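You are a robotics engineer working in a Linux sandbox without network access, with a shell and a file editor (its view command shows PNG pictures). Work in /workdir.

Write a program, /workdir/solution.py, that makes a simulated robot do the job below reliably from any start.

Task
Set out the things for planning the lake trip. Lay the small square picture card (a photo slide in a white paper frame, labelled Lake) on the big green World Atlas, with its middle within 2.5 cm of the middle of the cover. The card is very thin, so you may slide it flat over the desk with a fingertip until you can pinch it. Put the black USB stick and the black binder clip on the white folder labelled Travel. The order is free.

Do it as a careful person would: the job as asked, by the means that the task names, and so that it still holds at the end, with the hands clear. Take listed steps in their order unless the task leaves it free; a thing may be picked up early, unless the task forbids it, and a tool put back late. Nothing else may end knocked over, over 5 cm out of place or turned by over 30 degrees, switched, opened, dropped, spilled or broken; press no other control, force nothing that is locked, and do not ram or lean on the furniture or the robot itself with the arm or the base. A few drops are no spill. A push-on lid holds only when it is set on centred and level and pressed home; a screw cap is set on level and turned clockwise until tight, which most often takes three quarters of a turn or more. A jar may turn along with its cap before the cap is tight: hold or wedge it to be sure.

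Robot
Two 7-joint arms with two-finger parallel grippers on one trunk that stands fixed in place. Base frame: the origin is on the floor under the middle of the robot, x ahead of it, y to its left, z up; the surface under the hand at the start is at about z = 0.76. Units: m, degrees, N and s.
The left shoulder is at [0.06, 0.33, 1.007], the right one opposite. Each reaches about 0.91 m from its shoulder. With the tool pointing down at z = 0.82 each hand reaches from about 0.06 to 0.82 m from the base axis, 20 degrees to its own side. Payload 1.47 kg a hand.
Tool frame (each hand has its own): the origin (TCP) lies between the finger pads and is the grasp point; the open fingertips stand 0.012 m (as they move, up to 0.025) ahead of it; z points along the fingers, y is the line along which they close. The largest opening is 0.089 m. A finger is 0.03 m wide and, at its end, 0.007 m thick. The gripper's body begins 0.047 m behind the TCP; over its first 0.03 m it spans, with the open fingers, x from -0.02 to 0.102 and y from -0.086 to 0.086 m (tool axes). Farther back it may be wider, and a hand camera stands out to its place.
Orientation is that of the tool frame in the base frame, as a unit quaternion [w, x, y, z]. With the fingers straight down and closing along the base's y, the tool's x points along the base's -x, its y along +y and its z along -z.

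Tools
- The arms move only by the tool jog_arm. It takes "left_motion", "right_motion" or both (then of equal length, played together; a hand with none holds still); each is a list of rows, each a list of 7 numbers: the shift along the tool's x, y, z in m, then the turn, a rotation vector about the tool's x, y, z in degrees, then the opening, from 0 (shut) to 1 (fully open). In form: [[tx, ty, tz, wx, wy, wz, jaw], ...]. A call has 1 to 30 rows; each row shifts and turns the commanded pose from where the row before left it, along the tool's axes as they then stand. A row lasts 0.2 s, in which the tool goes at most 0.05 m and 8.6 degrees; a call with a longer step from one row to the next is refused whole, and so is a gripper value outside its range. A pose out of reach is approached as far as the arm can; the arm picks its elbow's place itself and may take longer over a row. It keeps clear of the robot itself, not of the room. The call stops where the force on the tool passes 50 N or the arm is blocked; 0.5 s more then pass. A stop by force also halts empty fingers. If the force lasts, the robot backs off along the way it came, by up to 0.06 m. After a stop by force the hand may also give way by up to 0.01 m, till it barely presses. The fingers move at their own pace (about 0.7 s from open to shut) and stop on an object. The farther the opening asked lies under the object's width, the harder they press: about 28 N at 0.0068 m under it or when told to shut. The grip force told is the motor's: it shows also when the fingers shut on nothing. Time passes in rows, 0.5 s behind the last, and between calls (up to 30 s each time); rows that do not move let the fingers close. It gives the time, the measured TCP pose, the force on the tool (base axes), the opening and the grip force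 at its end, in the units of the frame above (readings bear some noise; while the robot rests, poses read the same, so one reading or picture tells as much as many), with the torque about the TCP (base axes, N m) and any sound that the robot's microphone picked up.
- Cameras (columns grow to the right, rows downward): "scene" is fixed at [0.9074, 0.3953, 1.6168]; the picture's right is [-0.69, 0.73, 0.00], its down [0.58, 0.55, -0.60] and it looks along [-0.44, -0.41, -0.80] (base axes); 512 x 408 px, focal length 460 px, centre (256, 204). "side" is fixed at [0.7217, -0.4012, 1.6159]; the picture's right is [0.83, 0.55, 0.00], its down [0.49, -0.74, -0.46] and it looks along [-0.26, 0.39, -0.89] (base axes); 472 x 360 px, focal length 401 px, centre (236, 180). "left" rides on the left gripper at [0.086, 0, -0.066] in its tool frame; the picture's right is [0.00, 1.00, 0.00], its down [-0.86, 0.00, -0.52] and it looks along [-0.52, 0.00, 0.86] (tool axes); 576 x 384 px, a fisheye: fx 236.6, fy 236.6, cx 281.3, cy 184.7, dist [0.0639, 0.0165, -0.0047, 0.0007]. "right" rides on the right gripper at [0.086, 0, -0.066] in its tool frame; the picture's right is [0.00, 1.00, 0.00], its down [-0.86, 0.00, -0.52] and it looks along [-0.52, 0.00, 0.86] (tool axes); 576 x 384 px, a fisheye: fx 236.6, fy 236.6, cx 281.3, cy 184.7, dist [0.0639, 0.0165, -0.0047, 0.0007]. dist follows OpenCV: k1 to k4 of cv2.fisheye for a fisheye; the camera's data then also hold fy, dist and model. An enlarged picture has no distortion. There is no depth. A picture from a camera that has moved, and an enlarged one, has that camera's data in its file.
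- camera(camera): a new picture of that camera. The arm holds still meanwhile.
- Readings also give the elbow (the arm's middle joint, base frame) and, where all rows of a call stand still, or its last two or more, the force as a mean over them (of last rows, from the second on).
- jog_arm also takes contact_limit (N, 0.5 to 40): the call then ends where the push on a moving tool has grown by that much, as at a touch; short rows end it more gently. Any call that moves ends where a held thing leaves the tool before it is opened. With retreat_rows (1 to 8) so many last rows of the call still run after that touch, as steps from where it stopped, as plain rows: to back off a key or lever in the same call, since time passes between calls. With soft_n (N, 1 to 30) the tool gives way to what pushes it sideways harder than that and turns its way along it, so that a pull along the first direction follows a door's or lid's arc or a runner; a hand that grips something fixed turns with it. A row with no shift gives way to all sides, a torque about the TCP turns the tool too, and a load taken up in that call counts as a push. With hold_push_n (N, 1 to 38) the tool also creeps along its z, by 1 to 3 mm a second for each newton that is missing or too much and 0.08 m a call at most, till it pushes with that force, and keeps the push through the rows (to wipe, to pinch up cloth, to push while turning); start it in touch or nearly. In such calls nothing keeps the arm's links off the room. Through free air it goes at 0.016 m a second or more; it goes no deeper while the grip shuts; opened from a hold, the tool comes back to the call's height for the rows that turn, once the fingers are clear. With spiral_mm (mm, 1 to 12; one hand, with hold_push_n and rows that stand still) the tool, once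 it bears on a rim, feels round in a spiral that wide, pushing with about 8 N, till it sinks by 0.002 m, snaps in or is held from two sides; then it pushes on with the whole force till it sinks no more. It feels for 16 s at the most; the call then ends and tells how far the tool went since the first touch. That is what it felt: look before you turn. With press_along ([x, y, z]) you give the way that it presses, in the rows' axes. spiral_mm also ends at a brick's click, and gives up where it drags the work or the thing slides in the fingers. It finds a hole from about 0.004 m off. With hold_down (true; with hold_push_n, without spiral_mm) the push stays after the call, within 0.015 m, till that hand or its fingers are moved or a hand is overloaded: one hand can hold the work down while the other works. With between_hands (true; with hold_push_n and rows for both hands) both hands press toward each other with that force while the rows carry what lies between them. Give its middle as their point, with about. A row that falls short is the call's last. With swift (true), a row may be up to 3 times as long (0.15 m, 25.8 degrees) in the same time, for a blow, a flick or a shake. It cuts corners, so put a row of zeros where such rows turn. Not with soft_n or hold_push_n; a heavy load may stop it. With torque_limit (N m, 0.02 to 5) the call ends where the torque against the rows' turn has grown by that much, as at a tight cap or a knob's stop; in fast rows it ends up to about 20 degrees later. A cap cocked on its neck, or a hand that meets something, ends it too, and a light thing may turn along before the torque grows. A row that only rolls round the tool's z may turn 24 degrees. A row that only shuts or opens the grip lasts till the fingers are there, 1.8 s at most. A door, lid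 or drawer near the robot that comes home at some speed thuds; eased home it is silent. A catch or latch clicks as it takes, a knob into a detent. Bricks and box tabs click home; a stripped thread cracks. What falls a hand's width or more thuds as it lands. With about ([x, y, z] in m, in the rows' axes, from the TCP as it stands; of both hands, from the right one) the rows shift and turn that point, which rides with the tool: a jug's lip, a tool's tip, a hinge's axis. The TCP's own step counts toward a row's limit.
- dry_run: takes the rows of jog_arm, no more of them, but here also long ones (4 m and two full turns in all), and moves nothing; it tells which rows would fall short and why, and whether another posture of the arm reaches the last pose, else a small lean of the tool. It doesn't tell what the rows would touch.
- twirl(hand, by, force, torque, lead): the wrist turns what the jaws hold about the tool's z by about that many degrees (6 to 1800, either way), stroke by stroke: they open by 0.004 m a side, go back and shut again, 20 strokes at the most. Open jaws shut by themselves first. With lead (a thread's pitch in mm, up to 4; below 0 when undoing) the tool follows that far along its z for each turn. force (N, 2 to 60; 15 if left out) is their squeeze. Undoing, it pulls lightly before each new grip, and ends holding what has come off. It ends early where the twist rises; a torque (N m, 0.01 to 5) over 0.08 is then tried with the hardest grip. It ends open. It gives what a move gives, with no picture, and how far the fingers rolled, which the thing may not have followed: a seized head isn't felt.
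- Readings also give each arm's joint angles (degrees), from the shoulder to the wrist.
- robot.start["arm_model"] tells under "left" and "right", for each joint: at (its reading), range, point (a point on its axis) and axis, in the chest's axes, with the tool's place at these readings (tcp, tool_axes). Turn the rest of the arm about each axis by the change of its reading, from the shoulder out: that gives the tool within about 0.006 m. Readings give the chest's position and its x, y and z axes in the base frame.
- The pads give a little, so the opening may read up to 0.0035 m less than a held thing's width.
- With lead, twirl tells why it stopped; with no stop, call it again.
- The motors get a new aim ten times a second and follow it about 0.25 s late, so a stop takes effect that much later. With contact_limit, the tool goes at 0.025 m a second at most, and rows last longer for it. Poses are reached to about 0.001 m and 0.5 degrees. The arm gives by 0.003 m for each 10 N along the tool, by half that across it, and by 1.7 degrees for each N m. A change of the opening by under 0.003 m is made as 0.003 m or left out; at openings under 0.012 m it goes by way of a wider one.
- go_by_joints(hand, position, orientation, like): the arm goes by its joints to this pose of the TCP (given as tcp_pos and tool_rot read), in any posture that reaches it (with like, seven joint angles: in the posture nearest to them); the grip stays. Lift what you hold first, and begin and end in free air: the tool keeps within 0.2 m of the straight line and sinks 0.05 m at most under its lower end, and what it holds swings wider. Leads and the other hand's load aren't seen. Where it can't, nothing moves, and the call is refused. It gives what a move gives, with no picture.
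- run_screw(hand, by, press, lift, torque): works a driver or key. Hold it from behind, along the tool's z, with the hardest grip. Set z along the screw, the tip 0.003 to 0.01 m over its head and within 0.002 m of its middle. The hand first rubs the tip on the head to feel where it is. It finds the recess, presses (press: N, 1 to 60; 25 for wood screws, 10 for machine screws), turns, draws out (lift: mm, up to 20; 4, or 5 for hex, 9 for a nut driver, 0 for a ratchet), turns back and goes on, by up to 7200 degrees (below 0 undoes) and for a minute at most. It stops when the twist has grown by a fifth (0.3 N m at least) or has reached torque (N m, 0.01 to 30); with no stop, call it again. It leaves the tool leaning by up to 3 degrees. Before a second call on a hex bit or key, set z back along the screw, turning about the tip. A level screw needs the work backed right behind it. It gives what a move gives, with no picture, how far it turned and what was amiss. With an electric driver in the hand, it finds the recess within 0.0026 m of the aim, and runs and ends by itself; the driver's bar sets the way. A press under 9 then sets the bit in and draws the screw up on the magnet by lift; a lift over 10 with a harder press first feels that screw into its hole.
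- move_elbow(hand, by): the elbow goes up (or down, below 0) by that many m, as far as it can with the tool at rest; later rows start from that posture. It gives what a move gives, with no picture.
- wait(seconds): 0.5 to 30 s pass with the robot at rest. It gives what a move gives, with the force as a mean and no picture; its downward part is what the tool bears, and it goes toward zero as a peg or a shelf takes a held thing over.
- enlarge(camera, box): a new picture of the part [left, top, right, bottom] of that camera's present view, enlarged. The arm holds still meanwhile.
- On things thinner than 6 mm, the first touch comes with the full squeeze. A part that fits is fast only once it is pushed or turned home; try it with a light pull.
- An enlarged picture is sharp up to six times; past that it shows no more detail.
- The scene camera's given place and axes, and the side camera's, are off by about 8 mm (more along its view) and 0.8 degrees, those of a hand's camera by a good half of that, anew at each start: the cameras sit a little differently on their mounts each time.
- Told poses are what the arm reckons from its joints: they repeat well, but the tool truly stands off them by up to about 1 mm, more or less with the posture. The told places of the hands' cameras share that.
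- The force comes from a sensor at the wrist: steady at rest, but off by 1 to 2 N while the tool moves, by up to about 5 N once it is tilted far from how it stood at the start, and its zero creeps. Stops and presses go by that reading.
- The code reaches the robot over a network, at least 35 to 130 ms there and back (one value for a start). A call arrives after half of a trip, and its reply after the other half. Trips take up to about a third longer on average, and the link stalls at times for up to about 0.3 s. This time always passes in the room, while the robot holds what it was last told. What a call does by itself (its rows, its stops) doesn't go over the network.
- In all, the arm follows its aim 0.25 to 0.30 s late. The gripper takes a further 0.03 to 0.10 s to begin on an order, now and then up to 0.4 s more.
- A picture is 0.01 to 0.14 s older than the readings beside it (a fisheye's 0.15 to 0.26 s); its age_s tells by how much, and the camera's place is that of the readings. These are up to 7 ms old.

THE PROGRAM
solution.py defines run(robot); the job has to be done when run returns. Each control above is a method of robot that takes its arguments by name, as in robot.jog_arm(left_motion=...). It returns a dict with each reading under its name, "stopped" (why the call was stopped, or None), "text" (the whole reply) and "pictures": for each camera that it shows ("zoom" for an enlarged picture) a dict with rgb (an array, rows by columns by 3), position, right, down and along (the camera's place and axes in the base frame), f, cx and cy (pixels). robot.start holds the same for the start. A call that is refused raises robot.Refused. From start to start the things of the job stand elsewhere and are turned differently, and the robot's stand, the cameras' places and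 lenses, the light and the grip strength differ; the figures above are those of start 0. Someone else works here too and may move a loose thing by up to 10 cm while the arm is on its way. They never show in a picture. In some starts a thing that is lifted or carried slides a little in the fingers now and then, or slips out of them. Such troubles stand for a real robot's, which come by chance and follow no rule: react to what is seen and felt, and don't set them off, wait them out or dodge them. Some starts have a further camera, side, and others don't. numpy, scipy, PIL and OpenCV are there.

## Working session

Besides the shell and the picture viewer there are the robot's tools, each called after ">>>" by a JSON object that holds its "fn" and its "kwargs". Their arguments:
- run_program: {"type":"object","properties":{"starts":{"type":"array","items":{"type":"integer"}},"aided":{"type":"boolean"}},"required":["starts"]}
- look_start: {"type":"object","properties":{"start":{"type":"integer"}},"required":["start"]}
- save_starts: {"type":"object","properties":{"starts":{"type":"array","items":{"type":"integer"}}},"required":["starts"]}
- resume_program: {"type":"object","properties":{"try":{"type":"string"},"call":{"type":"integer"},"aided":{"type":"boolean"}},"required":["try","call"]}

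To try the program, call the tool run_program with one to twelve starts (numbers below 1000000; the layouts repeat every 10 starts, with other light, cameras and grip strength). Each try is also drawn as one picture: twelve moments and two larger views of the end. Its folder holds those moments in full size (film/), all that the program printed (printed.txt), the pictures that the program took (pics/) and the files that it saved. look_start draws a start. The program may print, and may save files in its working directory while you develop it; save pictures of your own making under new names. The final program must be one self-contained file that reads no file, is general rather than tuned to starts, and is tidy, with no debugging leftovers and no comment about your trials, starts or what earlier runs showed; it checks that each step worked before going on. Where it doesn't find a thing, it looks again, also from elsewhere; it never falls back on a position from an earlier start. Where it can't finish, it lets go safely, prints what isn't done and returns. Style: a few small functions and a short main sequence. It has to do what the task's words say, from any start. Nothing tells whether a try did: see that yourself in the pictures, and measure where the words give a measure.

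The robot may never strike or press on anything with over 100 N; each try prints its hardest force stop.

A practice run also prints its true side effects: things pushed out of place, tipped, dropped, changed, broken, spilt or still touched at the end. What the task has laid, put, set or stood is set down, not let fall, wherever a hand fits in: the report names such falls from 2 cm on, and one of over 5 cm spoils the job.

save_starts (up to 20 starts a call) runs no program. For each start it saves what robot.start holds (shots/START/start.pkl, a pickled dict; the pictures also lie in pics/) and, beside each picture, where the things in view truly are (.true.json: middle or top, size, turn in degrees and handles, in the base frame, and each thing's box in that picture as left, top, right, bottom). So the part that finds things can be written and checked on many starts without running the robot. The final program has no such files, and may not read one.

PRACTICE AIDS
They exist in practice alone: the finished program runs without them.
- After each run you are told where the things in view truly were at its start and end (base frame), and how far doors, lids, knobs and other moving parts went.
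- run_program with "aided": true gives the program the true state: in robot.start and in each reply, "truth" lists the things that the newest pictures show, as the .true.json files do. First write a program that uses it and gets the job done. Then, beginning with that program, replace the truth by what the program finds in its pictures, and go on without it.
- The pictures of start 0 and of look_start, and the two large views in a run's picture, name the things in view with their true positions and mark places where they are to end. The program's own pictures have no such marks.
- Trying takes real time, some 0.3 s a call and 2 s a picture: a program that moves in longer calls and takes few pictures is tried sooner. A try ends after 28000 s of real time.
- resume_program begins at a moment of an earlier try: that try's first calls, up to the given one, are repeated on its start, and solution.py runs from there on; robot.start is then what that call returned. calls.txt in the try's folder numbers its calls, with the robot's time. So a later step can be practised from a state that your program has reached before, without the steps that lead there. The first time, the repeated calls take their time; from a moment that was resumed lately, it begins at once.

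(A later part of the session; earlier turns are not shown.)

```bash
cd /workdir; cat dev/core.py
```

```text
"""Put the USB stick and the binder clip on the Travel folder and lay the Lake slide on the World Atlas.

Things are found by matching their outlines in top views made from the hand cameras' pictures.
What only the right hand reaches is passed to the left hand by way of the atlas's cover.
The slide is drawn over the desk's edge with a fingertip, pinched there and laid down.
"""
from collections import namedtuple

import cv2
import numpy as np
from scipy.optimize import least_squares
from scipy.spatial.transform import Rotation

DESK = 0.76             # height of the desk top
CLEAR = 0.93            # TCP height at which the hand passes over what stands on the desk
TIP = 0.025             # how far nearly shut fingertips stand ahead of the TCP
EASY_REACH = 0.66       # how far from its shoulder an upright hand reaches well
OPEN = 0.0888           # the largest opening
FINGER = 0.03, 0.0125   # a finger's width, and its thickness some way up

Thing = namedtuple("Thing", "name size outline period least_score")
Spot = namedtuple("Spot", "xy z yaw")   # z is the height of the surface that a thing lies on


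class Failed(Exception):
    """A step didn't work."""


# ---------------------------------------------------------------- geometry

def wrap(angle, period=360):
    return (angle + period / 2) % period - period / 2


def turn(yaw):
    """The rotation about the vertical by this many degrees."""
    return Rotation.from_euler("z", yaw, degrees=True).as_matrix()


def down(yaw):
    """Tool orientation with the fingers down; at yaw 0 the camera is on the robot's side."""
    return turn(yaw) @ np.diag([-1.0, 1.0, -1.0])


def slanted(heading, dip):
    """Tool orientation with one finger over the other, pointing along a heading and dipping."""
    c, s = np.cos(np.radians(dip)), np.sin(np.radians(dip))
    return turn(heading) @ np.array([[0, -s, c], [-1, 0, 0], [0, -c, -s]])


def place(spot, offsets):
    """The points at these offsets in a spot's own axes."""
    return spot.xy + offsets @ turn(spot.yaw)[:2, :2].T


def outside(thing, spot, xy):
    """How far points lie outside a rectangular thing (below 0: inside)."""
    local = (xy - spot.xy) @ turn(spot.yaw)[:2, :2]
    return np.max(np.abs(local) - np.array(thing.size[:2]) / 2, axis=-1)


def grid(count):
    """Points that fill the square from -1 to 1."""
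    steps = np.linspace(-1, 1, count)
    return np.array([[x, y] for x in steps for y in steps])


# ---------------------------------------------------------------- outlines, given in mm
# An outline is a list of parts; a part is a list of ways in which it may show, each an array of edge points.

def line(corners, step):
    """Edge points (x, y, z, nx, ny) along a path; the normal points to the path's left, into the thing."""
    rows = []
    for a, b in zip(np.array(corners[:-1], float), np.array(corners[1:], float)):
        length = np.hypot(*(b - a)[:2])
        count = max(1, round(length / step))
        normal = (a[1] - b[1]) / length, (b[0] - a[0]) / length
        rows += [[*(a + (b - a) * (i + 0.5) / count) / 1000, *normal] for i in range(count)]
    return np.array(rows)


def mirrored(corners):
    """The corners at y < 0 and then their mirror images."""
    return corners + [(x, -y, z) for x, y, z in corners[::-1]]


def rectangle(length, width, z, step):
    corners = mirrored([(-length / 2, -width / 2, z), (length / 2, -width / 2, z)])
    return line(corners + corners[:1], step)


def inverse(points):
    return points * [1, 1, 1, -1, -1]


def wire(corners, step):
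    """Both sides of a thin wire that runs along a path."""
    middle = line(corners, step)
    side = np.c_[middle[:, 3:] * 0.0009, np.zeros((len(middle), 3))]
    return np.r_[middle - side, inverse(middle + side)]


def stick_outline():
    """The origin is the middle of the body; the plug points along x."""
    corners = mirrored([(-22, -7, 6), (-20, -9.2, 6), (20.5, -9.2, 6), (22.7, -6, 6), (35.5, -6, 7)])
    return [[line(corners + corners[:1], 2.5)]]


def clip_outline():
    """The origin is the middle of the body, whose sides show by their upper or lower edge; the handles point along x."""
    upper = mirrored([(-8.8, -16, 16), (8.5, -16, 12.5)])
    lower = mirrored([(-8.8, -16, 1), (11, -16, 7)])
    handle = wire(mirrored([(15.5, -5.1, 8.7), (30, -6.3, 8.7), (34, -2.5, 8.7)]), 3)
    return [[line([rim[i - 1], rim[i]], 2) for rim in (upper, lower)] for i in range(4)] + [[handle, inverse(handle)]]


STICK = Thing("USB stick", (0.044, 0.018, 0.009), stick_outline(), 360, 0.52)
CLIP = Thing("binder clip", (0.018, 0.032, 0.017), clip_outline(), 360, 0.42)
CARD = Thing("Lake slide", (0.05, 0.05, 0.001),
             [[rectangle(50, 50, 1, 4)], [inverse(rectangle(34.7, 22.7, 1, 3))]], 180, 0.65)
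ATLAS = Thing("World Atlas", (0.3, 0.3, 0.035), [[rectangle(300, 300, 35, 10)]], 90, 0.45)
FOLDER = Thing("Travel folder", (0.298, 0.232, 0.043), [[rectangle(298, 232, 43, 8)]], 180, 0.3)

# Cues: weights on the logarithms of red, green and blue that make a thing stand out from its ground.
LESS_RED, MORE_RED, LIGHT, DARK = (-1, 1, 0), (1, -1, 0), (0, 0.3, 0), (0, -0.3, 0)


# ---------------------------------------------------------------- vision

def project(camera, points):
    """Pixel coordinates of points in the base frame."""
    rays = points - camera["position"]
    x, y, z = (rays @ camera[axis] for axis in ("right", "down", "along"))
    if camera.get("model") == "fisheye":
        radius = np.hypot(x, y) + 1e-9
        angle = np.arctan2(radius, z)
        scale = angle * np.polyval([*camera["dist"][::-1], 1], angle ** 2) / radius
    else:
        scale = 1 / np.maximum(z, 1e-6)
    return np.stack([camera["cx"] + camera["f"] * scale * x, camera["cy"] + camera["f"] * scale * y], -1)


def carried(camera, rotation, position):
    """The camera turned by this rotation and set at this position."""
    return {**camera, "position": position, **{k: rotation @ camera[k] for k in ("right", "down", "along")}}


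def colours(picture, xy, z):
    """Logarithms of the colours at a table of places on a level plane; NaN where they are out of view."""
    pixels = project(picture, np.dstack([xy, np.full(xy.shape[:2], z)])).astype(np.float32)
    image = np.log(cv2.GaussianBlur(picture["rgb"].astype(np.float32), (0, 0), 0.8) + 4)
    return cv2.remap(image, pixels, None, cv2.INTER_LINEAR, borderValue=(np.nan,) * 3)


def top_view(picture, cue, xy, z, cells, cell):
    """The cue on a level plane, `cells` cells to each side of xy; rows run along x, columns along y."""
    steps = np.arange(-cells, cells + 1) * cell
    return colours(picture, xy + np.dstack(np.meshgrid(steps, steps, indexing="ij")), z) @ np.float32(cue)


def edges(view, cell):
    """The view's gradient along x and y, scaled to a length near 1 at clear edges and near 0 elsewhere."""
    gradient = np.gradient(cv2.GaussianBlur(view, (0, 0), max(1.1, 0.0007 / cell)), min(cell * 1000, 1.0))
    return np.nan_to_num(gradient / (np.hypot(*gradient) + 0.012)).astype(np.float32)


def match(picture, cue, outline, near, reach, cell, yaws):
    """The fits of an outline within `reach` of a spot as (score up to 1, spot), the best first."""
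    points = np.vstack([way for part in outline for way in part])
    cells, margin = round(reach / cell), int(np.hypot(*points[:, :2].T).max() / cell) + 2
    size = 2 * cells + 1
    layers = {level: edges(top_view(picture, cue, near.xy, near.z + level / 500, cells + margin, cell), cell)
              for level in set(np.round(points[:, 2] * 500))}

    def support(way, axes):
        total = np.zeros((size, size), np.float32)
        corners = np.round(way[:, :2] @ axes / cell).astype(int) + margin
        for (i, j), normal, level in zip(corners, way[:, 3:] @ axes, np.round(way[:, 2] * 500)):
            for gradient, weight in zip(layers[level], normal):
                cv2.scaleAdd(gradient[i:i + size, j:j + size], weight, total, total)
        return total

    totals = np.array([sum(np.max([support(way, turn(yaw)[:2, :2].T) for way in part], axis=0) for part in outline)
                       for yaw in yaws])
    scores = totals.max(axis=0) / sum(len(part[0]) for part in outline)
    while True:
        i, j = np.unravel_index(scores.argmax(), scores.shape)
        yield scores[i, j], Spot(near.xy + (np.array([i, j]) - cells) * cell, near.z, yaws[totals[:, i, j].argmax()])
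        cv2.circle(scores, (int(j), int(i)), 15, -1, -1)


def candidates(picture, cue, thing, near, reach):
    """Spots within `reach` of a spot where the picture shows the thing's outline, as (score to spare, spot)."""
    cell, step = (0.003, 1.5) if thing.size[0] > 0.1 else (0.0007, 4)
    for score, spot in match(picture, cue, thing.outline, near, reach, cell, np.arange(0, thing.period, step)):
        if score < thing.least_score - 0.04:
            note("locate", thing.name + " (weak)", score, spot) if score > 0.3 else None  #DEV
            return
        yaws = spot.yaw + step * np.linspace(-1, 1, 9)
        score, spot = next(match(picture, cue, thing.outline, spot, 3 * cell, cell / 2, yaws))
        note("locate", thing.name, score, spot)  #DEV
        if score >= thing.least_score:
            yield score - thing.least_score, spot


def is_black(picture, cue, thing, spot):
    """True if the body at this spot is dark and stands out from an even ground."""
    half, square = np.array(thing.size[:2]) / 2, grid(9)
    ring = square[np.abs(square).max(axis=1) == 1]
    body = colours(picture, place(spot, square * (half - 0.003))[None], spot.z + 0.85 * thing.size[2])[0]
    ground = colours(picture, place(spot, ring * (half + 0.009))[None], spot.z + thing.size[2] / 2)[0]
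    brighter = np.median(body.max(axis=1)) - np.median(ground.max(axis=1))
    contrast = np.median(body @ cue) - np.percentile(ground @ cue, 65)
    unevenness = max(np.ptp(np.percentile(body[:, 1], [10, 60])), np.ptp(np.percentile(ground[:, 1], [25, 70])))
    note("black", np.round([brighter, contrast, unevenness], 2))  #DEV
    return brighter < 0.2 and 0.015 < contrast < 0.5 and unevenness < 0.6


def is_labelled(picture, spot, word):
    """True if this word stands on the label in the corner of the folder at this spot."""
    ink = cv2.putText(np.zeros((120, 400), np.uint8), word, (20, 90), cv2.FONT_HERSHEY_SIMPLEX, 3, 255, 8)
    x, y, width, height = cv2.boundingRect(ink)
    ink = cv2.resize(np.float32(ink[y:y + height, x:x + width]), (48, 12), interpolation=cv2.INTER_AREA)
    ink = cv2.GaussianBlur(np.pad(ink, 4), (0, 0), 1)
    corner = np.dstack(np.meshgrid(np.arange(-140, -45), np.arange(110, 55, -1))) / 1000
    views = [colours(picture, place(spot, sign * corner), spot.z + FOLDER.size[2]) @ np.float32(DARK) for sign in (1, -1)]
    grain = np.random.default_rng(0).normal(0, 0.002, views[0].shape).astype(np.float32)   # blank paper fits nothing
    fits = [cv2.matchTemplate(np.nan_to_num(view, nan=-1.6) + grain, ink, cv2.TM_CCOEFF_NORMED).max() for view in views]
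    note("label", np.round(fits, 2))  #DEV
    return max(fits) > 0.65


def track(first, view, points):
    """Where points of the first view lie in another one, which differs by little more than a shift."""
    shift = np.float32(cv2.minMaxLoc(cv2.matchTemplate(view, first[80:-80, 80:-80], cv2.TM_CCOEFF_NORMED))[3]) - 80
    return cv2.calcOpticalFlowPyrLK(first, view, points, points + shift, winSize=(41, 41), maxLevel=1,
                                    flags=cv2.OPTFLOW_USE_INITIAL_FLOW)[0][:, 0, ::-1]


def mount_error(pictures, tools, xy, z):
    """The shift and turn of a hand camera, in tool axes, that make its views of a printed plane agree."""
    cells, cell = 200, 0.0005
    views = [top_view(picture, MORE_RED, xy, z, cells, cell) for picture in pictures]
    views = [np.uint8(np.clip(np.nan_to_num(view - np.nanmedian(view)) * 600, 0, 255)) for view in views]
    mask = cv2.circle(np.zeros_like(views[0]), (cells, cells), 120, 255, -1)
    corners = cv2.goodFeaturesToTrack(cv2.GaussianBlur(views[0], (0, 0), 2), 40, 0.1, 10, mask=mask, blockSize=9)
    if corners is None:
        raise Failed("there is no print to calibrate the hand camera on")
    seen = [np.c_[xy + (track(views[0], view, corners) - cells) * cell, np.full(len(corners), z)] for view in views]

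    def misfit(error):
        hits = []
        for picture, tool, points in zip(pictures, tools, seen):
            rays = Rotation.from_rotvec(tool @ error[3:]).apply(points - picture["position"])
            eye = picture["position"] + tool @ error[:3]
            hits.append(eye[:2] + rays[:, :2] * (z - eye[2]) / rays[:, 2:])
        return np.r_[(hits - np.mean(hits, axis=0)).ravel() / 0.001, error[:3] / 0.006, error[3:] / 0.008]

    fit = least_squares(misfit, np.zeros(6), loss="soft_l1", x_scale=0.005)
    note("calibrate", len(corners), fit.x * 1000, np.round([np.median(np.abs(fit.fun[:-6])), np.abs(fit.fun[:-6]).max()], 2))  #DEV
    if np.median(np.abs(fit.fun[:-6])) > 0.7:
        raise Failed("the hand camera's views don't agree")
    return fit.x


# ---------------------------------------------------------------- an arm with its camera

class Arm:
    def __init__(self, robot, hand):
        self.robot, self.hand, self.side = robot, hand, 1 if hand == "left" else -1
        self.shoulder = np.array([0.06, 0.33 * self.side])
        self.rest = np.array([0.40, 0.42 * self.side, 1.03])
        self.read(robot.start)
        self.opening, self.error = OPEN, np.zeros(6)
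        camera = robot.start["pictures"][hand]
        self.camera = carried(camera, self.rot.T, self.rot.T @ (camera["position"] - self.pos))

    def read(self, reply):
        self.pos = np.array(reply[self.hand + "_tcp_pos"])
        self.rot = Rotation.from_quat(np.roll(reply[self.hand + "_tool_rot"], -1)).as_matrix()
        self.width = reply[self.hand + "_gripper_width"]
        self.wrist = reply[self.hand + "_joint angles"][6]
        return reply

    def jog(self, rows, **options):
        """Play rows of shift and turn at the present opening; gives the reason if something stopped them."""
        rows = [[*map(float, row), self.opening / OPEN] for row in rows]
        for i in range(0, len(rows), 30):
            stopped = self.read(self.robot.jog_arm(**{self.hand + "_motion": rows[i:i + 30]}, **options))["stopped"]
            if stopped:
                return stopped

    def grip(self, opening):
        self.opening = min(opening, OPEN)
        self.jog([np.zeros(6)])

    def glide(self, pos, rot=None, step=0.04, **options):
        """Go straight toward a pose; gives the reason if something stopped the hand."""
        shift = self.rot.T @ (pos - self.pos)
        spin = np.zeros(3) if rot is None else Rotation.from_matrix(self.rot.T @ rot).as_rotvec(degrees=True)
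        count = int(max(np.linalg.norm(shift) / step, np.linalg.norm(spin) / 8)) + 1
        return self.jog([[*Rotation.from_rotvec(-spin * i / count, degrees=True).apply(shift / count), *spin / count]
< truncated lines 304-393 >
...tools = np.zeros(6), [], []
        for wrist, height in (-150, 0.2), (-35, 0.17), (-95, 0.135):
            self.hover(xy, z + height, self.yaw_for(xy, wrist))
            pictures.append(self.look(xy, z, 0.11))
            tools.append(self.rot)
        self.error = mount_error(pictures, tools, xy, z)

    def slide(self, start, end, z):
        """Press the shut fingertips on a thing whose top is at z and draw it from one place to another."""
        lead = TIP * self.rot[:2, 2]
        if not self.touch([*start - lead, z + TIP - 0.008]):
            raise Failed("the fingertips met nothing")
        self.jog([np.zeros(6)] * 3, hold_push_n=7)
        self.glide([*end - lead, self.pos[2]], step=0.004, hold_push_n=7)
        self.lift(self.pos[2] + 0.012, step=0.003)

    def let_go(self):
        """Set down what the fingers may hold, and rise."""
        if self.opening == 0 and self.width > 0.004:
            self.touch([*self.pos[:2], DESK + TIP - 0.004])
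            self.grip(self.width + 0.012)
        self.lift(CLEAR)


# ---------------------------------------------------------------- the desk and what lies on it

class Desk:
    def __init__(self, robot):
        self.left, self.right = Arm(robot, "left"), Arm(robot, "right")
        self.atlas = self.folder = self.edge = None
        self.expected = {}

    def take(self, arm):
        """Hand the room over the desk to this arm."""
        (self.right if arm is self.left else self.left).park()
        return arm

    def arm_for(self, xy):
        """The left arm wherever it reaches well, as only it reaches the folder."""
        nearer = self.left.distance(xy) < max(EASY_REACH, self.right.distance(xy))
        return self.take(self.left if nearer else self.right)

    def ground(self, xy):
        """The height of the surface at a place, and the cue that shows black things on it."""
        if outside(ATLAS, self.atlas, xy) < 0:
            return DESK + ATLAS.size[2], MORE_RED
        if outside(FOLDER, self.folder, xy) < 0:
            return DESK + FOLDER.size[2], DARK
        return DESK, LESS_RED

    def survey(self, arm, thing, cue, places, height):
        """Find a large thing from these places in turn, and measure it from straight above."""
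        self.take(arm)
        for xy in np.array(places):
            for _ in range(2):
                yaw = arm.yaw_for(xy)
                arm.hover(xy - 0.06 * turn(yaw)[:2, 0], height, yaw)
                picture = arm.look()
                spot = next((spot for z in DESK + np.array([0, -0.012, 0.012, -0.024, 0.024])    # the camera may be off
                             for _, spot in candidates(picture, cue, thing, Spot(xy, z, 0), 0.2)
                             if thing is ATLAS or is_labelled(picture, spot, "Travel")), None)
                if not spot:
                    break
                if np.linalg.norm(spot.xy - xy) < 0.04:
                    return spot
                xy = spot.xy
        raise Failed(f"the {thing.name} is not in sight")

    def find_atlas(self):
        places = [(0.45, -0.18), (0.45, -0.35), (0.45, 0.05)]
        self.atlas = self.survey(self.right, ATLAS, LESS_RED, [self.atlas.xy] + places if self.atlas else places, 1.1)

    def find_folder(self):
        places = [(0.65, 0.22), (0.5, 0.35), (0.55, 0.1)]
        self.folder = self.survey(self.left, FOLDER, LIGHT, [self.folder.xy] + places if self.folder else places, 1.05)

    def find_title(self):
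        """The middle of the gold lettering on the atlas, which the right hand is over."""
        cells, cell = 60, 0.002
        view = top_view(self.right.look(), MORE_RED, self.atlas.xy, DESK + ATLAS.size[2], cells, cell)
        gold = np.argwhere(view >= (np.nanmedian(view) + np.nanpercentile(view, 99.5)) / 2)
        return self.atlas.xy + (np.median(gold, axis=0) - cells) * cell

    def see(self, arm, thing, xy, reach):
        """Look for a small thing around a place from where the hand is; gives its spot or None."""
        picture = arm.look(xy, self.ground(xy)[0], 1.15 * reach + 0.045)
        for z, cue in dict.fromkeys(self.ground(point) for point in [xy, *xy + grid(5) * reach]):
            for spare, spot in candidates(picture, LIGHT if thing is CARD else cue, thing, Spot(xy, z, 0), reach):
                if self.ground(spot.xy)[0] != z:
                    continue
                if thing is not CARD:
                    rivals = candidates(picture, cue, CLIP if thing is STICK else STICK, spot, 0.012)
                    if not is_black(picture, cue, thing, spot) or next(rivals, [0])[0] > spare:
                        continue
                self.expected[thing.name] = spot.xy
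                return spot

    def search(self, thing, first):
        """Find a small thing: where it is expected, then all over the desk from the first place outward."""
        looks = []
        if thing.name in self.expected:
            first = self.expected[thing.name]
            looks.append((first, 0.03, DESK + 0.17))
        places = [first] + [self.atlas.xy + [x, y] for x in (0.2, 0.0) for y in (-0.25, -0.05, 0.15, 0.35)]
        places = np.unique(places, axis=0)
        places = places[np.argsort(np.linalg.norm(places - first, axis=1))]
        looks += [(xy + shift, 0.11, DESK + height) for shift, height in ((0, 0.2), ([-0.03, 0.08], 0.24)) for xy in places]
        for xy, reach, height in looks:
            arm = self.arm_for(xy)
            arm.hover(xy, height)
            spot = self.see(arm, thing, xy, reach)
            if spot:
                return spot
        raise Failed(f"the {thing.name} is not in sight")

    def close_in(self, arm, thing, spot, yaw, offset=0):
        """Hover just over a thing till it is seen to lie still under the fingers; gives its spot."""
        for _ in range(4):
            arm.hover(spot.xy + offset, spot.z + 0.075, yaw)
            last, spot = spot, self.see(arm, thing, spot.xy, 0.02)
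            if not spot:
                raise Failed(f"the {thing.name} is no longer under the hand")
            if np.linalg.norm(spot.xy - last.xy) < 0.003:
                return spot
        raise Failed(f"the {thing.name} doesn't lie still")


# ---------------------------------------------------------------- the stick and the clip

def way_clear(desk, spot, opening):
    """The shift that a thing on the desk needs for the open fingers to pass the atlas and the folder, or None."""
    fingers, steps = place(spot, grid(5) * [FINGER[0] / 2, opening / 2 + FINGER[1]]), np.eye(2) * 0.001
    for large, its_spot in (ATLAS, desk.atlas), (FOLDER, desk.folder):
        room = outside(large, its_spot, fingers).min()
        if spot.z == DESK and room < 0.003:
            away = outside(large, its_spot, spot.xy + steps) - outside(large, its_spot, spot.xy - steps)
            return away / np.linalg.norm(away) * (0.012 - room)


def pick(arm, thing, spot, yaw):
    """Lower the open fingers around a thing and grip it; if one lands on something, they narrow and try again."""
    for opening in thing.size[1] + 0.003, 0:
        if not arm.touch(*arm.pose(spot.xy, spot.z + TIP + 0.0015, yaw)):
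            arm.grip(0)
            break
        arm.lift(arm.pos[2] + 0.002)
        arm.grip(opening)
    if abs(arm.width - thing.size[1]) > 0.005:
        raise Failed(f"the {thing.name} is not in the grip")


def set_down(desk, arm, thing, way):
    """Carry a gripped thing low over the desk and set it down where the way ends."""
    z, held = desk.ground(way[-1])[0] + TIP, arm.width
    height = max(z, arm.pos[2]) + 0.016
    try:
        arm.move([*arm.pos[:2], height], arm.rot, step=0.015)
        for xy in way:
            arm.move(*arm.pose(xy, height, arm.yaw_for(xy)), step=0.025)
    finally:
        desk.expected[thing.name] = arm.pos[:2]
    if abs(arm.width - held) > 0.005:
        raise Failed(f"the {thing.name} has slipped")
    arm.touch([*arm.pos[:2], z - 0.004])
    arm.grip(held + 0.016)
    arm.lift(CLEAR)


def advance_to_folder(desk, thing, offset):
    """Take a thing one step toward its place on the folder; True if it is seen to lie on the folder."""
    spot = desk.search(thing, desk.atlas.xy + [0.2, -0.05])
    if outside(FOLDER, desk.folder, spot.xy) < -0.045:
        return True
    arm, opening = desk.arm_for(spot.xy), thing.size[1] + 0.009
    easiest = 0 if spot.z == DESK else arm.yaw_for(spot.xy, -85)
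    yaw = easiest + wrap(spot.yaw - easiest, 180)
    arm.grip(opening)
    spot = desk.close_in(arm, thing, spot, yaw)
    if abs(wrap(spot.yaw - yaw, 180)) > 12:
        raise Failed(f"the {thing.name} has turned")
    shift = way_clear(desk, spot, opening)
    if shift is not None:
        desk.expected[thing.name] = spot.xy + shift
        arm.grip(0)
        arm.slide(spot.xy, spot.xy + shift, spot.z + thing.size[2])
        return False
    pick(arm, thing, spot, yaw + wrap(spot.yaw - yaw, 180))
    if arm is desk.right:
        set_down(desk, arm, thing, [desk.atlas.xy - [0.08, 0]])
    else:
        corner = [desk.atlas.xy + [0.11, 0.13]] if outside(ATLAS, desk.atlas, spot.xy) < 0 else []
        set_down(desk, arm, thing, corner + [desk.folder.xy + offset])
    return False


# ---------------------------------------------------------------- the slide

def feel_edge(desk, arm, y):
    """The x of the desk's near edge, felt with the side of the shut fingertips."""
    z = DESK + TIP - 0.007
    for x in desk.atlas.xy[0] - np.array([0.15, 0.18, 0.21]):
        arm.hover(np.array([x, y]), DESK + 0.045, 0)
        if not arm.touch([x, y, z]) and arm.touch([x + 0.15, y, z]):
            edge = arm.pos[0] + FINGER[0] / 2
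            arm.glide(arm.pos - [0.01, 0, 0])
            return edge
    raise Failed("the desk's edge was not felt")


def draw_to_edge(desk, arm, spot):
    """Slide the card along the side of the atlas till it juts out over the desk's edge; gives its spot there."""
    arm.grip(0)
    lane = desk.atlas.xy[1] + ATLAS.size[1] / 2 + 0.08
    desk.edge = desk.edge or feel_edge(desk, arm, spot.xy[1] + 0.08 if spot.xy[1] < lane + 0.07 else lane)
    goal, farthest = np.array([desk.edge + 0.0065, lane]), desk.atlas.xy[0] + ATLAS.size[0] / 2 + 0.025
    press = np.array([0.009, 0])    # the fingertips stay over the desk
    for _ in range(5):
        spot = desk.close_in(arm, CARD, spot, 0, press)
        if spot.xy[0] < goal[0] + 0.004 and abs(spot.xy[1] - lane) < 0.025:
            return spot
        in_lane = abs(spot.xy[1] - lane) < 0.025 and spot.xy[0] < farthest + 0.01
        end = goal if in_lane else np.array([np.clip(spot.xy[0], goal[0] + 0.015, farthest), lane])
        arm.slide(spot.xy + press, end + press + 0.02 * (end - spot.xy), DESK)  # the card lags a little
        desk.expected[CARD.name], spot = end, spot._replace(xy=end)
    raise Failed("the slide doesn't follow the fingertip")


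def pinch(desk, arm, spot):
    """Come along the desk's edge and take the jutting card by its faces; gives its middle in tool axes."""
    rot, grasp = slanted(-70, 10), np.array([desk.edge - 0.026, spot.xy[1] + 0.008, DESK + 0.009])
    beside = grasp + [-0.003, 0.05, 0]
    arm.lift(CLEAR)
    arm.grip(0.04)
    arm.swing([desk.edge + 0.04, spot.xy[1], 0.87], slanted(-65, 20), [25, 10, -7, 160, 120, 70, 100])
    arm.move(grasp + [0.02, 0.03, 0.07], slanted(-70, 25))
    arm.move(beside + [0, 0, 0.05], rot)
    arm.move(beside, rot, contact_limit=8)
    if not arm.glide(grasp, rot, contact_limit=6):
        arm.grip(0)
        if 0.0005 < arm.width < 0.003:
            return arm.rot.T @ ([*spot.xy, DESK] - arm.pos)
        arm.grip(0.04)
    arm.glide(beside, rot, step=0.01)
    raise Failed("the slide is not in the grip")


def lay_down(desk, arm, middle):
    """Carry the pinched card over the atlas, rest its low edge on the cover and let it lean down flat."""
    heading, cover, start = -130, DESK + ATLAS.size[2], arm.pos[:2]
    rot, ahead = slanted(heading, 55), turn(heading)[:2, 0]
    xy = desk.atlas.xy - middle[0] * rot[:2, 0] - 0.003 * ahead
    way = [(arm.pos + [0.008, 0, 0.018], arm.rot),
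           ([*start + [0.05, 0], cover + 0.045], slanted(-80, 35)),
           ([*start + [0.08, 0], cover + 0.07], slanted(-100, 50)),
           ([*xy, cover + 0.07], rot)]
    for pose in way:
        arm.glide(*pose, step=0.02)
        desk.expected[CARD.name] = (arm.pos + arm.rot @ middle)[:2]
        if arm.width < 0.0005:
            raise Failed("the slide has slipped")
    arm.touch([*arm.pos[:2], cover + 0.02])
    arm.grip(0.045)
    arm.grip(0.08)
    arm.glide(arm.pos + [*-0.05 * ahead, 0.04], step=0.015)


def advance_to_atlas(desk):
    """Take the card one step toward the middle of the atlas; True if it is seen to lie there."""
    spot = desk.search(CARD, desk.atlas.xy + [0.03, 0.25])
    if np.linalg.norm(spot.xy - desk.atlas.xy) < 0.015:
        return True
    if spot.z == DESK:
        arm = desk.take(desk.left)
        lay_down(desk, arm, pinch(desk, arm, draw_to_edge(desk, arm, spot)))
    else:
        arm = desk.take(desk.right)
        arm.grip(0)
        spot = desk.close_in(arm, CARD, spot, arm.yaw_for(spot.xy))
        desk.expected[CARD.name] = desk.atlas.xy
        arm.slide(spot.xy, desk.atlas.xy, spot.z)
    return False


# ---------------------------------------------------------------- the job

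def get_ready(desk):
    """Set both arms upright, calibrate their cameras and find the atlas and the folder."""
    desk.left.home()
    desk.right.home()
    desk.find_atlas()
    title = desk.find_title()
    for arm in desk.right, desk.left:
        desk.take(arm).calibrate(title, DESK + ATLAS.size[2])
    desk.find_folder()
    desk.find_atlas()
    return True


def look_over(desk):
    """Measure the atlas and the folder anew."""
    desk.find_atlas()
    desk.find_folder()
    return True


def persist(robot, desk, step, *arguments):
    """Repeat a step till it reports success, letting go and rising after each mishap."""
    for _ in range(10):
        try:
            if step(desk, *arguments):
                return True
        except (Failed, robot.Refused) as trouble:
            print("Trying again:", trouble)
            desk.left.let_go()
            desk.right.let_go()
    return False


def run(robot):
    desk = Desk(robot)
    jobs = {"the USB stick on the Travel folder": (advance_to_folder, STICK, [0, 0.04]),
            "the binder clip on the Travel folder": (advance_to_folder, CLIP, [0, -0.04]),
            "the Lake slide on the World Atlas": (advance_to_atlas,)}
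    undone = list(jobs)
    for prepare in get_ready, look_over:    # the second round checks that all still holds, and mends it
        if not persist(robot, desk, prepare):
            break
        undone = [name for name, job in jobs.items() if not persist(robot, desk, *job)]
    desk.left.park()
    desk.right.park()
    print("Not done: " + "; ".join(undone) if undone else "Done.")
```

```bash
cd /workdir; cat dev/build.sh; cat dev/wrap.py; cat dev/x2.py; cat dev/sc.py; ls runs | tail -30
```

```text
#!/bin/bash
# dev: core + wrapper (+ optional extra); final: core without #DEV lines
cd /workdir
if [ "$1" = final ]; then grep -v '#DEV' dev/core.py > solution.py
else (cat dev/core.py dev/wrap.py; echo "SAVE = ${SAVE:-True}"; [ -n "$1" ] && cat "$1") > solution.py; fi
python -c "import ast,sys; ast.parse(open('solution.py').read())"


# ================= dev wrapper =================
import pickle as _pk, sys as _sys, traceback as _tb
np.set_printoptions(precision=4, suppress=True, linewidth=200)
_LOG = []; _ST = {'truth': {}, 'n': 0}
_NAMES = {'USB stick': 'usb stick', 'binder clip': 'binder clip', 'Lake slide': 'photo slide', 'World Atlas': 'book', 'Travel folder': 'file folder'}
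def _true(name):
    name = name.replace(' (weak)', ''); t = _ST['truth'].get(_NAMES[name])
    if not t: return None
    a = np.radians(t['yaw']); c = np.array(t['centre'][:2]); y = t['yaw']
    if name == 'binder clip': c = c - 0.0165*np.array([-np.sin(a), np.cos(a)]); y += 90
    if name == 'USB stick': c = c - 0.007*np.array([np.cos(a), np.sin(a)])
    return c, y
def note(*a):
    if a[0] == 'locate':
        _, name, score, spot = a; t = _true(name)
        _LOG.append(f"   LOC pic{_ST['n']} {name} score={score:.2f} xy={spot.xy} z={spot.z:.3f} yaw={spot.yaw:.0f}" + (f" ERR={np.round((spot.xy-t[0])*1000,1)} {wrap(spot.yaw-t[1],90 if 'a' in name else 360):.0f}" if t else ''))
    else: _LOG.append('   ' + ' '.join(str(x) for x in a))
class _Proxy:
    def __init__(s, robot): s.r = robot; s.start = robot.start; s.Refused = robot.Refused; s.k = 0
    def __getattr__(s, name):
        def f(**k):
            who = '<'.join([fr.name for fr in _tb.extract_stack()[-2:-7:-1] if fr.name not in ('<genexpr>', 'jog', 'glide', 'persist', 'run', '_run')][:3])
            try: r = getattr(s.r, name)(**k)
            except s.Refused as e:
                _LOG.append(f'REFUSED {name} {who} {e}'); raise
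            s.k += 1
            if 't' in r: _ST['last'] = r
            h = k.get('hand') or k.get('camera') or ('left' if 'left_motion' in k else 'right')
            if r.get('pictures'):
                _ST['n'] += 1
                for t in sorted(r.get('truth', []), key=lambda t: t['centre'][2]):
                    if t['name'] != 'file folder' or t['centre'][2] > 0.79: _ST['truth'][t['name']] = t
                if SAVE: _pk.dump({**_ST['last'], **r, 'call': k, 'who': who}, open(f"p{_ST['n']:03d}.pkl", 'wb'))
            elif name != 'wait' and h in ('left', 'right'):
                _LOG.append(f"{s.k} t={r['t']} {h[0].upper()} {who} p={np.array(r[h+'_tcp_pos'])} F={np.array(r[h+'_ft_force'])} w={r[h+'_gripper_width']} q={np.round(r[h+'_joint angles']).astype(int).tolist()}" + (f" STOP {r['stopped']}" if r['stopped'] else '') + (' SOUND' if 'thud' in r['text'] else ''))
            _ST['t'] = r.get('t', _ST.get('t'))
            return r
        return f
_run = run
_print = print
def print(*a):
    _LOG.append('PRINT ' + ' '.join(map(str, a))); _print(f"[{_ST.get('t')}]", *a)
def run(robot):
    try: _run(_Proxy(robot))
    finally: open('log.txt', 'w').write('\n'.join(_LOG) + '\n')

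def _run(robot):
    desk = Desk(robot)
    persist(robot, desk, get_ready)
    print(persist(robot, desk, advance_to_atlas))
    desk.left.park(); desk.right.park()
import re,sys,glob,numpy as np,collections
arr=lambda s:np.array(s.split(),float)
D=collections.defaultdict(list)
for f in sorted(sum([glob.glob(f'/workdir/runs/{a}/log.txt') for a in sys.argv[1:]],[])):
    L=open(f).read().split('\n')
    for i,l in enumerate(L):
        m=re.search(r'LOC (\S+) (.*?)( \(weak\))? score=(\S+) xy=\[(.*?)\] z=(\S+) yaw=(\S+) ERR=\[(.*?)\] (\S+)',l)
        if m:
            e=np.linalg.norm(arr(m[8])); true=e<(15 if 'as' in m[2] or 'fold' in m[2] else 4)
            b=re.search(r'black \[(.*?)\]',L[i+1])
            D[m[2],m[6],true].append((float(m[4]),e,f.split('/')[-2],m[1],arr(b[1]) if b else None))
for k in sorted(D):
    v=D[k]; s=np.array([x[0] for x in v]); w=v[s.argmin() if k[2] else s.argmax()]
    B=np.array([x[4] for x in v if x[4] is not None])
    print(k,len(v),'score',np.round(np.percentile(s,[0,10,50,90,100]),2),'err',np.round(np.percentile([x[1] for x in v],[50,100]),1) if k[2] else '',w[2:4],(B.min(0),B.max(0)) if len(B) and k[2] else '')
011_start0
011_start2
012_start0
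013_start31
013_start32
013_start34
013_start36
013_start38
014_start2
014_start3
014_start4
014_start7
015_start0
015_start32
015_start33
015_start35
015_start36
015_start39
015_start4
015_start41
015_start48
015_start7
016_start31
016_start32
016_start33
016_start35
016_start38
016_start4
016_start41
016_start7
```

```bash
cd /workdir; sed -n 296,400p dev/core.py
```

```text
    def glide(self, pos, rot=None, step=0.04, **options):
        """Go straight toward a pose; gives the reason if something stopped the hand."""
        shift = self.rot.T @ (pos - self.pos)
        spin = np.zeros(3) if rot is None else Rotation.from_matrix(self.rot.T @ rot).as_rotvec(degrees=True)
        count = int(max(np.linalg.norm(shift) / step, np.linalg.norm(spin) / 8)) + 1
        return self.jog([[*Rotation.from_rotvec(-spin * i / count, degrees=True).apply(shift / count), *spin / count]
                         for i in range(count)], **options)

    def move(self, pos, rot, step=0.04, **options):
        """Go to a pose and make sure that the hand is there."""
        for _ in range(3):
            stopped = self.glide(pos, rot, step, **options)
            if stopped:
                raise Failed(stopped.split(";")[0])
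            if np.linalg.norm(pos - self.pos) < 0.004 and Rotation.from_matrix(self.rot.T @ rot).magnitude() < 0.03:
                return
        raise Failed(f"the {self.hand} hand can't reach {np.round(pos, 2)}")

    def touch(self, pos, rot=None):
        """Feel toward a place; True if the hand met something."""
        return bool(self.glide(pos, rot, step=0.0025, contact_limit=3))

    def lift(self, z, step=0.04):
        if z > self.pos[2] + 0.0015:
            self.glide([*self.pos[:2], z], step=step)

    def swing(self, pos, rot, joints):
        """Go through free air to a pose, in the posture nearest to these joint angles."""
        quaternion = np.roll(Rotation.from_matrix(rot).as_quat(), 1)
        self.read(self.robot.go_by_joints(hand=self.hand, position=[float(v) for v in pos],
                                          orientation=quaternion.tolist(), like=[float(v) for v in joints]))

    def distance(self, xy):
        return np.linalg.norm(xy - self.shoulder)

    def bearing(self, xy):
        return np.degrees(np.arctan2(*(xy[:2] - self.shoulder)[::-1]))

    def wrist_for(self, xy, yaw):
        """The last joint's angle with the elbow up and the fingers down at this place and yaw."""
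        return wrap(180 + self.side * (yaw - self.bearing(xy)))

    def yaw_for(self, xy, wrist=None):
        """The yaw at which the last joint has this angle; by default a near one with the camera toward the robot."""
        wrist = np.copysign(150, self.wrist - 45) if wrist is None else wrist
        return self.bearing(xy) + self.side * (wrist - 180)

    def pose(self, xy, z, yaw):
        """The pose at this height with the fingers pointing down at a place; they lean outward to a far one."""
        lean = 4 * np.clip(self.distance(xy) - EASY_REACH, 0, 0.1)
        rot = Rotation.from_rotvec(-lean * turn(self.bearing(xy))[:, 1]).as_matrix() @ down(yaw)
        return np.array([*xy - TIP * rot[:2, 2], z + lean * FINGER[0] / 2]), rot

    def park(self):
        """Rise and swing out of the way."""
        if np.linalg.norm(self.pos - self.rest) > 0.01:
            self.lift(CLEAR)
            self.glide(self.rest, turn(self.bearing(self.rest) - self.bearing(self.pos)) @ self.rot)

    def home(self, wrist=-150):
        """Park with the fingers down, the elbow up and the last joint at this angle."""
        self.park()
        joints = [-self.side * self.bearing(self.rest), -25, 0, 130, 0, 75, wrist]
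        self.swing(self.rest, down(self.yaw_for(self.rest, wrist)), joints)

    def hover(self, xy, z, yaw=None):
        """Bring the fingers, pointing down, over a place; the wrist is unwound first where it has to be."""
        yaw = self.yaw_for(xy) if yaw is None else yaw
        wrist = self.wrist_for(xy, yaw)
        if abs(wrist) > 172:
            wrist = np.copysign(172, self.wrist)
        if abs(wrist - self.wrist) > 125 or self.rot[2, 2] > -0.9:
            self.home(np.clip(wrist, -160, 160))
        pos, rot = self.pose(xy, z, yaw)
        if np.linalg.norm((pos - self.pos)[:2]) > 0.015 or self.rot[:, 0] @ rot[:, 0] < 0.95:
            self.lift(CLEAR)
            self.move(*self.pose(xy, max(z, CLEAR), yaw))
        if z < CLEAR or abs(pos[2] - self.pos[2]) > 0.005:
            self.move(pos, rot, **({"contact_limit": 5} if pos[2] < min(CLEAR, self.pos[2] - 0.005) else {}))

    def look(self, xy=None, z=None, reach=None):
        """A picture from the hand camera at rest: the whole view, or enlarged around a place."""
        self.read(self.robot.wait(seconds=0.5))
        if xy is None:
            picture = self.robot.camera(camera=self.hand)["pictures"][self.hand]
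        else:
            camera = carried(self.camera, self.rot, self.pos + self.rot @ self.camera["position"])
            pixels = project(camera, np.array([[*xy, z] + turn(a)[:, 0] * reach for a in range(0, 360, 30)]))
            box = np.clip([pixels.min(axis=0), pixels.max(axis=0)], 0, camera["rgb"].shape[1::-1])
            picture = self.robot.enlarge(camera=self.hand, box=box.astype(int).ravel().tolist())["pictures"]["zoom"]
        rotation = Rotation.from_rotvec(self.rot @ self.error[3:]).as_matrix()
        return carried(picture, rotation, picture["position"] + self.rot @ self.error[:3])

    def calibrate(self, xy, z):
        """Measure how the camera sits on the hand, by viewing print on a level plane from three sides."""
        self.error, pictures, tools = np.zeros(6), [], []
        for wrist, height in (-150, 0.2), (-35, 0.17), (-95, 0.135):
            self.hover(xy, z + height, self.yaw_for(xy, wrist))
            pictures.append(self.look(xy, z, 0.11))
            tools.append(self.rot)
        self.error = mount_error(pictures, tools, xy, z)

    def slide(self, start, end, z):
        """Press the shut fingertips on a thing whose top is at z and draw it from one place to another."""
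```

```bash
cd /workdir; cut -c1-210 runs/016_start7/log.txt | grep -nE "pinch|PRINT|Lake|feel_edge|lay_down" | head -90
```

```text
29:   LOC pic13 Lake slide score=0.87 xy=[0.6094 0.0073] z=0.760 yaw=175 ERR=[ 1.4 -0.7] 1
31:47 t=67.0 L move<hover<feel_edge p=[0.3187 0.0871 0.9299] F=[-0.1  0.2 -0.1] w=0.0 q=[14, -22, 27, 143, 12, 58, -146]
32:48 t=72.5 L move<hover<feel_edge p=[0.3192 0.0868 0.8052] F=[-0.1  0.1  0. ] w=0.0 q=[13, -4, 31, 152, 5, 32, -140]
33:49 t=75.4 L touch<feel_edge<draw_to_edge p=[0.3189 0.088  0.7779] F=[ 0.1  0.2 -0.2] w=0.0 q=[12, 2, 30, 153, -1, 26, -137]
34:50 t=79.0 L touch<feel_edge<draw_to_edge p=[0.3499 0.0877 0.7771] F=[-0.9  0.2  0.3] w=0.0 q=[11, 6, 28, 148, -5, 27, -137] STOP stopped in row 15 (left hand): the force on the tool changed by as much as was as
35:51 t=79.9 L feel_edge<draw_to_edge<advance_to_atlas p=[0.3403 0.0881 0.7779] F=[-0.1 -0.1 -0.1] w=0.0 q=[11, 4, 29, 150, -4, 27, -137]
39:   LOC pic14 Lake slide score=0.90 xy=[0.6094 0.0077] z=0.760 yaw=175 ERR=[ 1.4 -0.3] 1
47:   LOC pic15 Lake slide score=0.92 xy=[0.3742 0.0055] z=0.760 yaw=175 ERR=[ 1.2 -0.5] 1
49:   LOC pic16 Lake slide score=0.92 xy=[0.3742 0.0055] z=0.760 yaw=175 ERR=[ 1.2 -0.5] 1
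50:69 t=118.0 L lift<pinch<advance_to_atlas p=[0.3839 0.0054 0.9297] F=[ 0.   0.  -0.3] w=0.0 q=[12, 0, 34, 123, 0, 57, -135]
51:70 t=119.2 L grip<pinch<advance_to_atlas p=[0.3839 0.0052 0.9299] F=[ 0.2 -0.1 -0.2] w=0.0399 q=[12, 0, 34, 123, 0, 57, -135]
52:71 t=124.7 L swing<pinch<advance_to_atlas p=[0.4046 0.0058 0.8699] F=[-2.   2.   1.5] w=0.0399 q=[36, 2, -4, 153, 137, 50, 108]
53:72 t=125.7 L move<pinch<advance_to_atlas p=[0.3586 0.0437 0.8383] F=[-2.   1.8  1.1] w=0.0399 q=[34, -1, -6, 161, 129, 50, 108]
54:73 t=126.7 L move<pinch<advance_to_atlas p=[0.3362 0.0631 0.8201] F=[-2.2  2.   1.7] w=0.0399 q=[33, 14, -17, 166, 126, 83, 93]
55:74 t=129.3 L move<pinch<advance_to_atlas p=[0.3363 0.0632 0.7683] F=[-2.2  2.   1.9] w=0.0399 q=[31, 30, -15, 160, 127, 92, 87]
56:75 t=131.9 L pinch<advance_to_atlas p=[0.3389 0.0133 0.7697] F=[-1.7  2.1  2. ] w=0.0399 q=[36, 30, -8, 158, 139, 89, 88]
57:76 t=133.1 L grip<pinch<advance_to_atlas p=[0.3389 0.0132 0.7698] F=[-1.9  2.   2. ] w=0.0 q=[36, 30, -8, 158, 139, 89, 88]
58:77 t=134.3 L grip<pinch<advance_to_atlas p=[0.3389 0.0132 0.7698] F=[-1.9  2.   2. ] w=0.0399 q=[36, 30, -8, 158, 139, 89, 88]
59:78 t=136.1 L pinch<advance_to_atlas p=[0.336  0.0646 0.7687] F=[-2.2  1.8  1.9] w=0.0399 q=[30, 30, -15, 160, 127, 92, 87]
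60:PRINT Trying again: the slide is not in the grip
66:   LOC pic18 Lake slide score=0.91 xy=[0.4369 0.0181] z=0.760 yaw=175 ERR=[0.9 0.1] 0
72:   LOC pic19 Lake slide score=0.92 xy=[0.4372 0.0185] z=0.760 yaw=175 ERR=[1.2 0.5] 0
78:   LOC pic20 Lake slide score=0.92 xy=[0.3739 0.0069] z=0.760 yaw=175 ERR=[ 0.9 -0.1] 1
79:102 t=188.2 L lift<pinch<advance_to_atlas p=[0.3797 0.0089 0.93  ] F=[ 0.   0.1 -0.3] w=0.0 q=[12, -1, 33, 124, 0, 57, -135]
80:103 t=189.4 L grip<pinch<advance_to_atlas p=[0.3798 0.0088 0.9302] F=[ 0.  -0.1 -0.4] w=0.0399 q=[12, -1, 33, 124, 0, 57, -135]
81:104 t=194.9 L swing<pinch<advance_to_atlas p=[0.4054 0.0074 0.8702] F=[-2.   1.8  1.5] w=0.0399 q=[38, 2, -6, 153, 137, 50, 108]
82:105 t=195.9 L move<pinch<advance_to_atlas p=[0.3582 0.0451 0.8387] F=[-2.4  1.6  1.2] w=0.0399 q=[36, -2, -8, 161, 128, 51, 107]
83:106 t=196.9 L move<pinch<advance_to_atlas p=[0.3365 0.0645 0.8203] F=[-2.1  1.6  1.7] w=0.0399 q=[33, 14, -18, 166, 126, 82, 93]
84:107 t=199.7 L move<pinch<advance_to_atlas p=[0.3359 0.0648 0.7682] F=[-1.9  1.7  1.9] w=0.0399 q=[31, 31, -15, 160, 127, 93, 87]
85:108 t=202.3 L pinch<advance_to_atlas p=[0.3376 0.0143 0.7688] F=[-1.9  1.8  1.8] w=0.0399 q=[34, 30, -8, 157, 137, 88, 88]
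86:109 t=203.5 L grip<pinch<advance_to_atlas p=[0.3384 0.0149 0.7691] F=[-2.   1.7  2.9] w=0.0015 q=[34, 30, -8, 157, 137, 88, 88]
87:110 t=204.3 L lay_down<advance_to_atlas p=[0.3462 0.016  0.7874] F=[-2.   1.9  1.8] w=0.0011 q=[34, 25, -8, 158, 136, 84, 90]
88:111 t=205.7 L lay_down<advance_to_atlas p=[0.3883 0.0139 0.8397] F=[-1.8  1.   1. ] w=0.0011 q=[40, 3, -7, 148, 110, 40, 123]
89:112 t=207.8 L lay_down<advance_to_atlas p=[0.4174 0.0143 0.8648] F=[-1.2  0.4  0.5] w=0.0011 q=[38, 6, -9, 134, 63, 45, 150]
90:113 t=211.4 L lay_down<advance_to_atlas p=[ 0.4486 -0.1997  0.8657] F=[-0.8 -0.2  0.2] w=0.0011 q=[47, 42, -5, 80, 43, 64, 162]
91:114 t=214.5 L touch<lay_down<advance_to_atlas p=[ 0.449  -0.1991  0.8385] F=[-0.5 -0.3  0.7] w=0.0011 q=[47, 44, -5, 81, 44, 62, 160] STOP stopped in row 13 (left hand): the force on the tool changed by as much
92:115 t=215.7 L grip<lay_down<advance_to_atlas p=[ 0.449  -0.1991  0.8385] F=[-0.6 -0.2  0.3] w=0.0448 q=[47, 44, -5, 81, 44, 62, 160]
93:116 t=216.9 L grip<lay_down<advance_to_atlas p=[ 0.449  -0.1991  0.8385] F=[-0.5 -0.3  0.4] w=0.0802 q=[47, 44, -5, 81, 44, 62, 160]
94:117 t=218.6 L lay_down<advance_to_atlas p=[ 0.4808 -0.1611  0.8792] F=[-0.7  0.   0.4] w=0.0802 q=[43, 40, -6, 79, 42, 68, 159]
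98:   LOC pic21 Lake slide score=0.91 xy=[ 0.4761 -0.2263] z=0.795 yaw=117 ERR=[ 0.1 -0.3] 0
99:PRINT True
```

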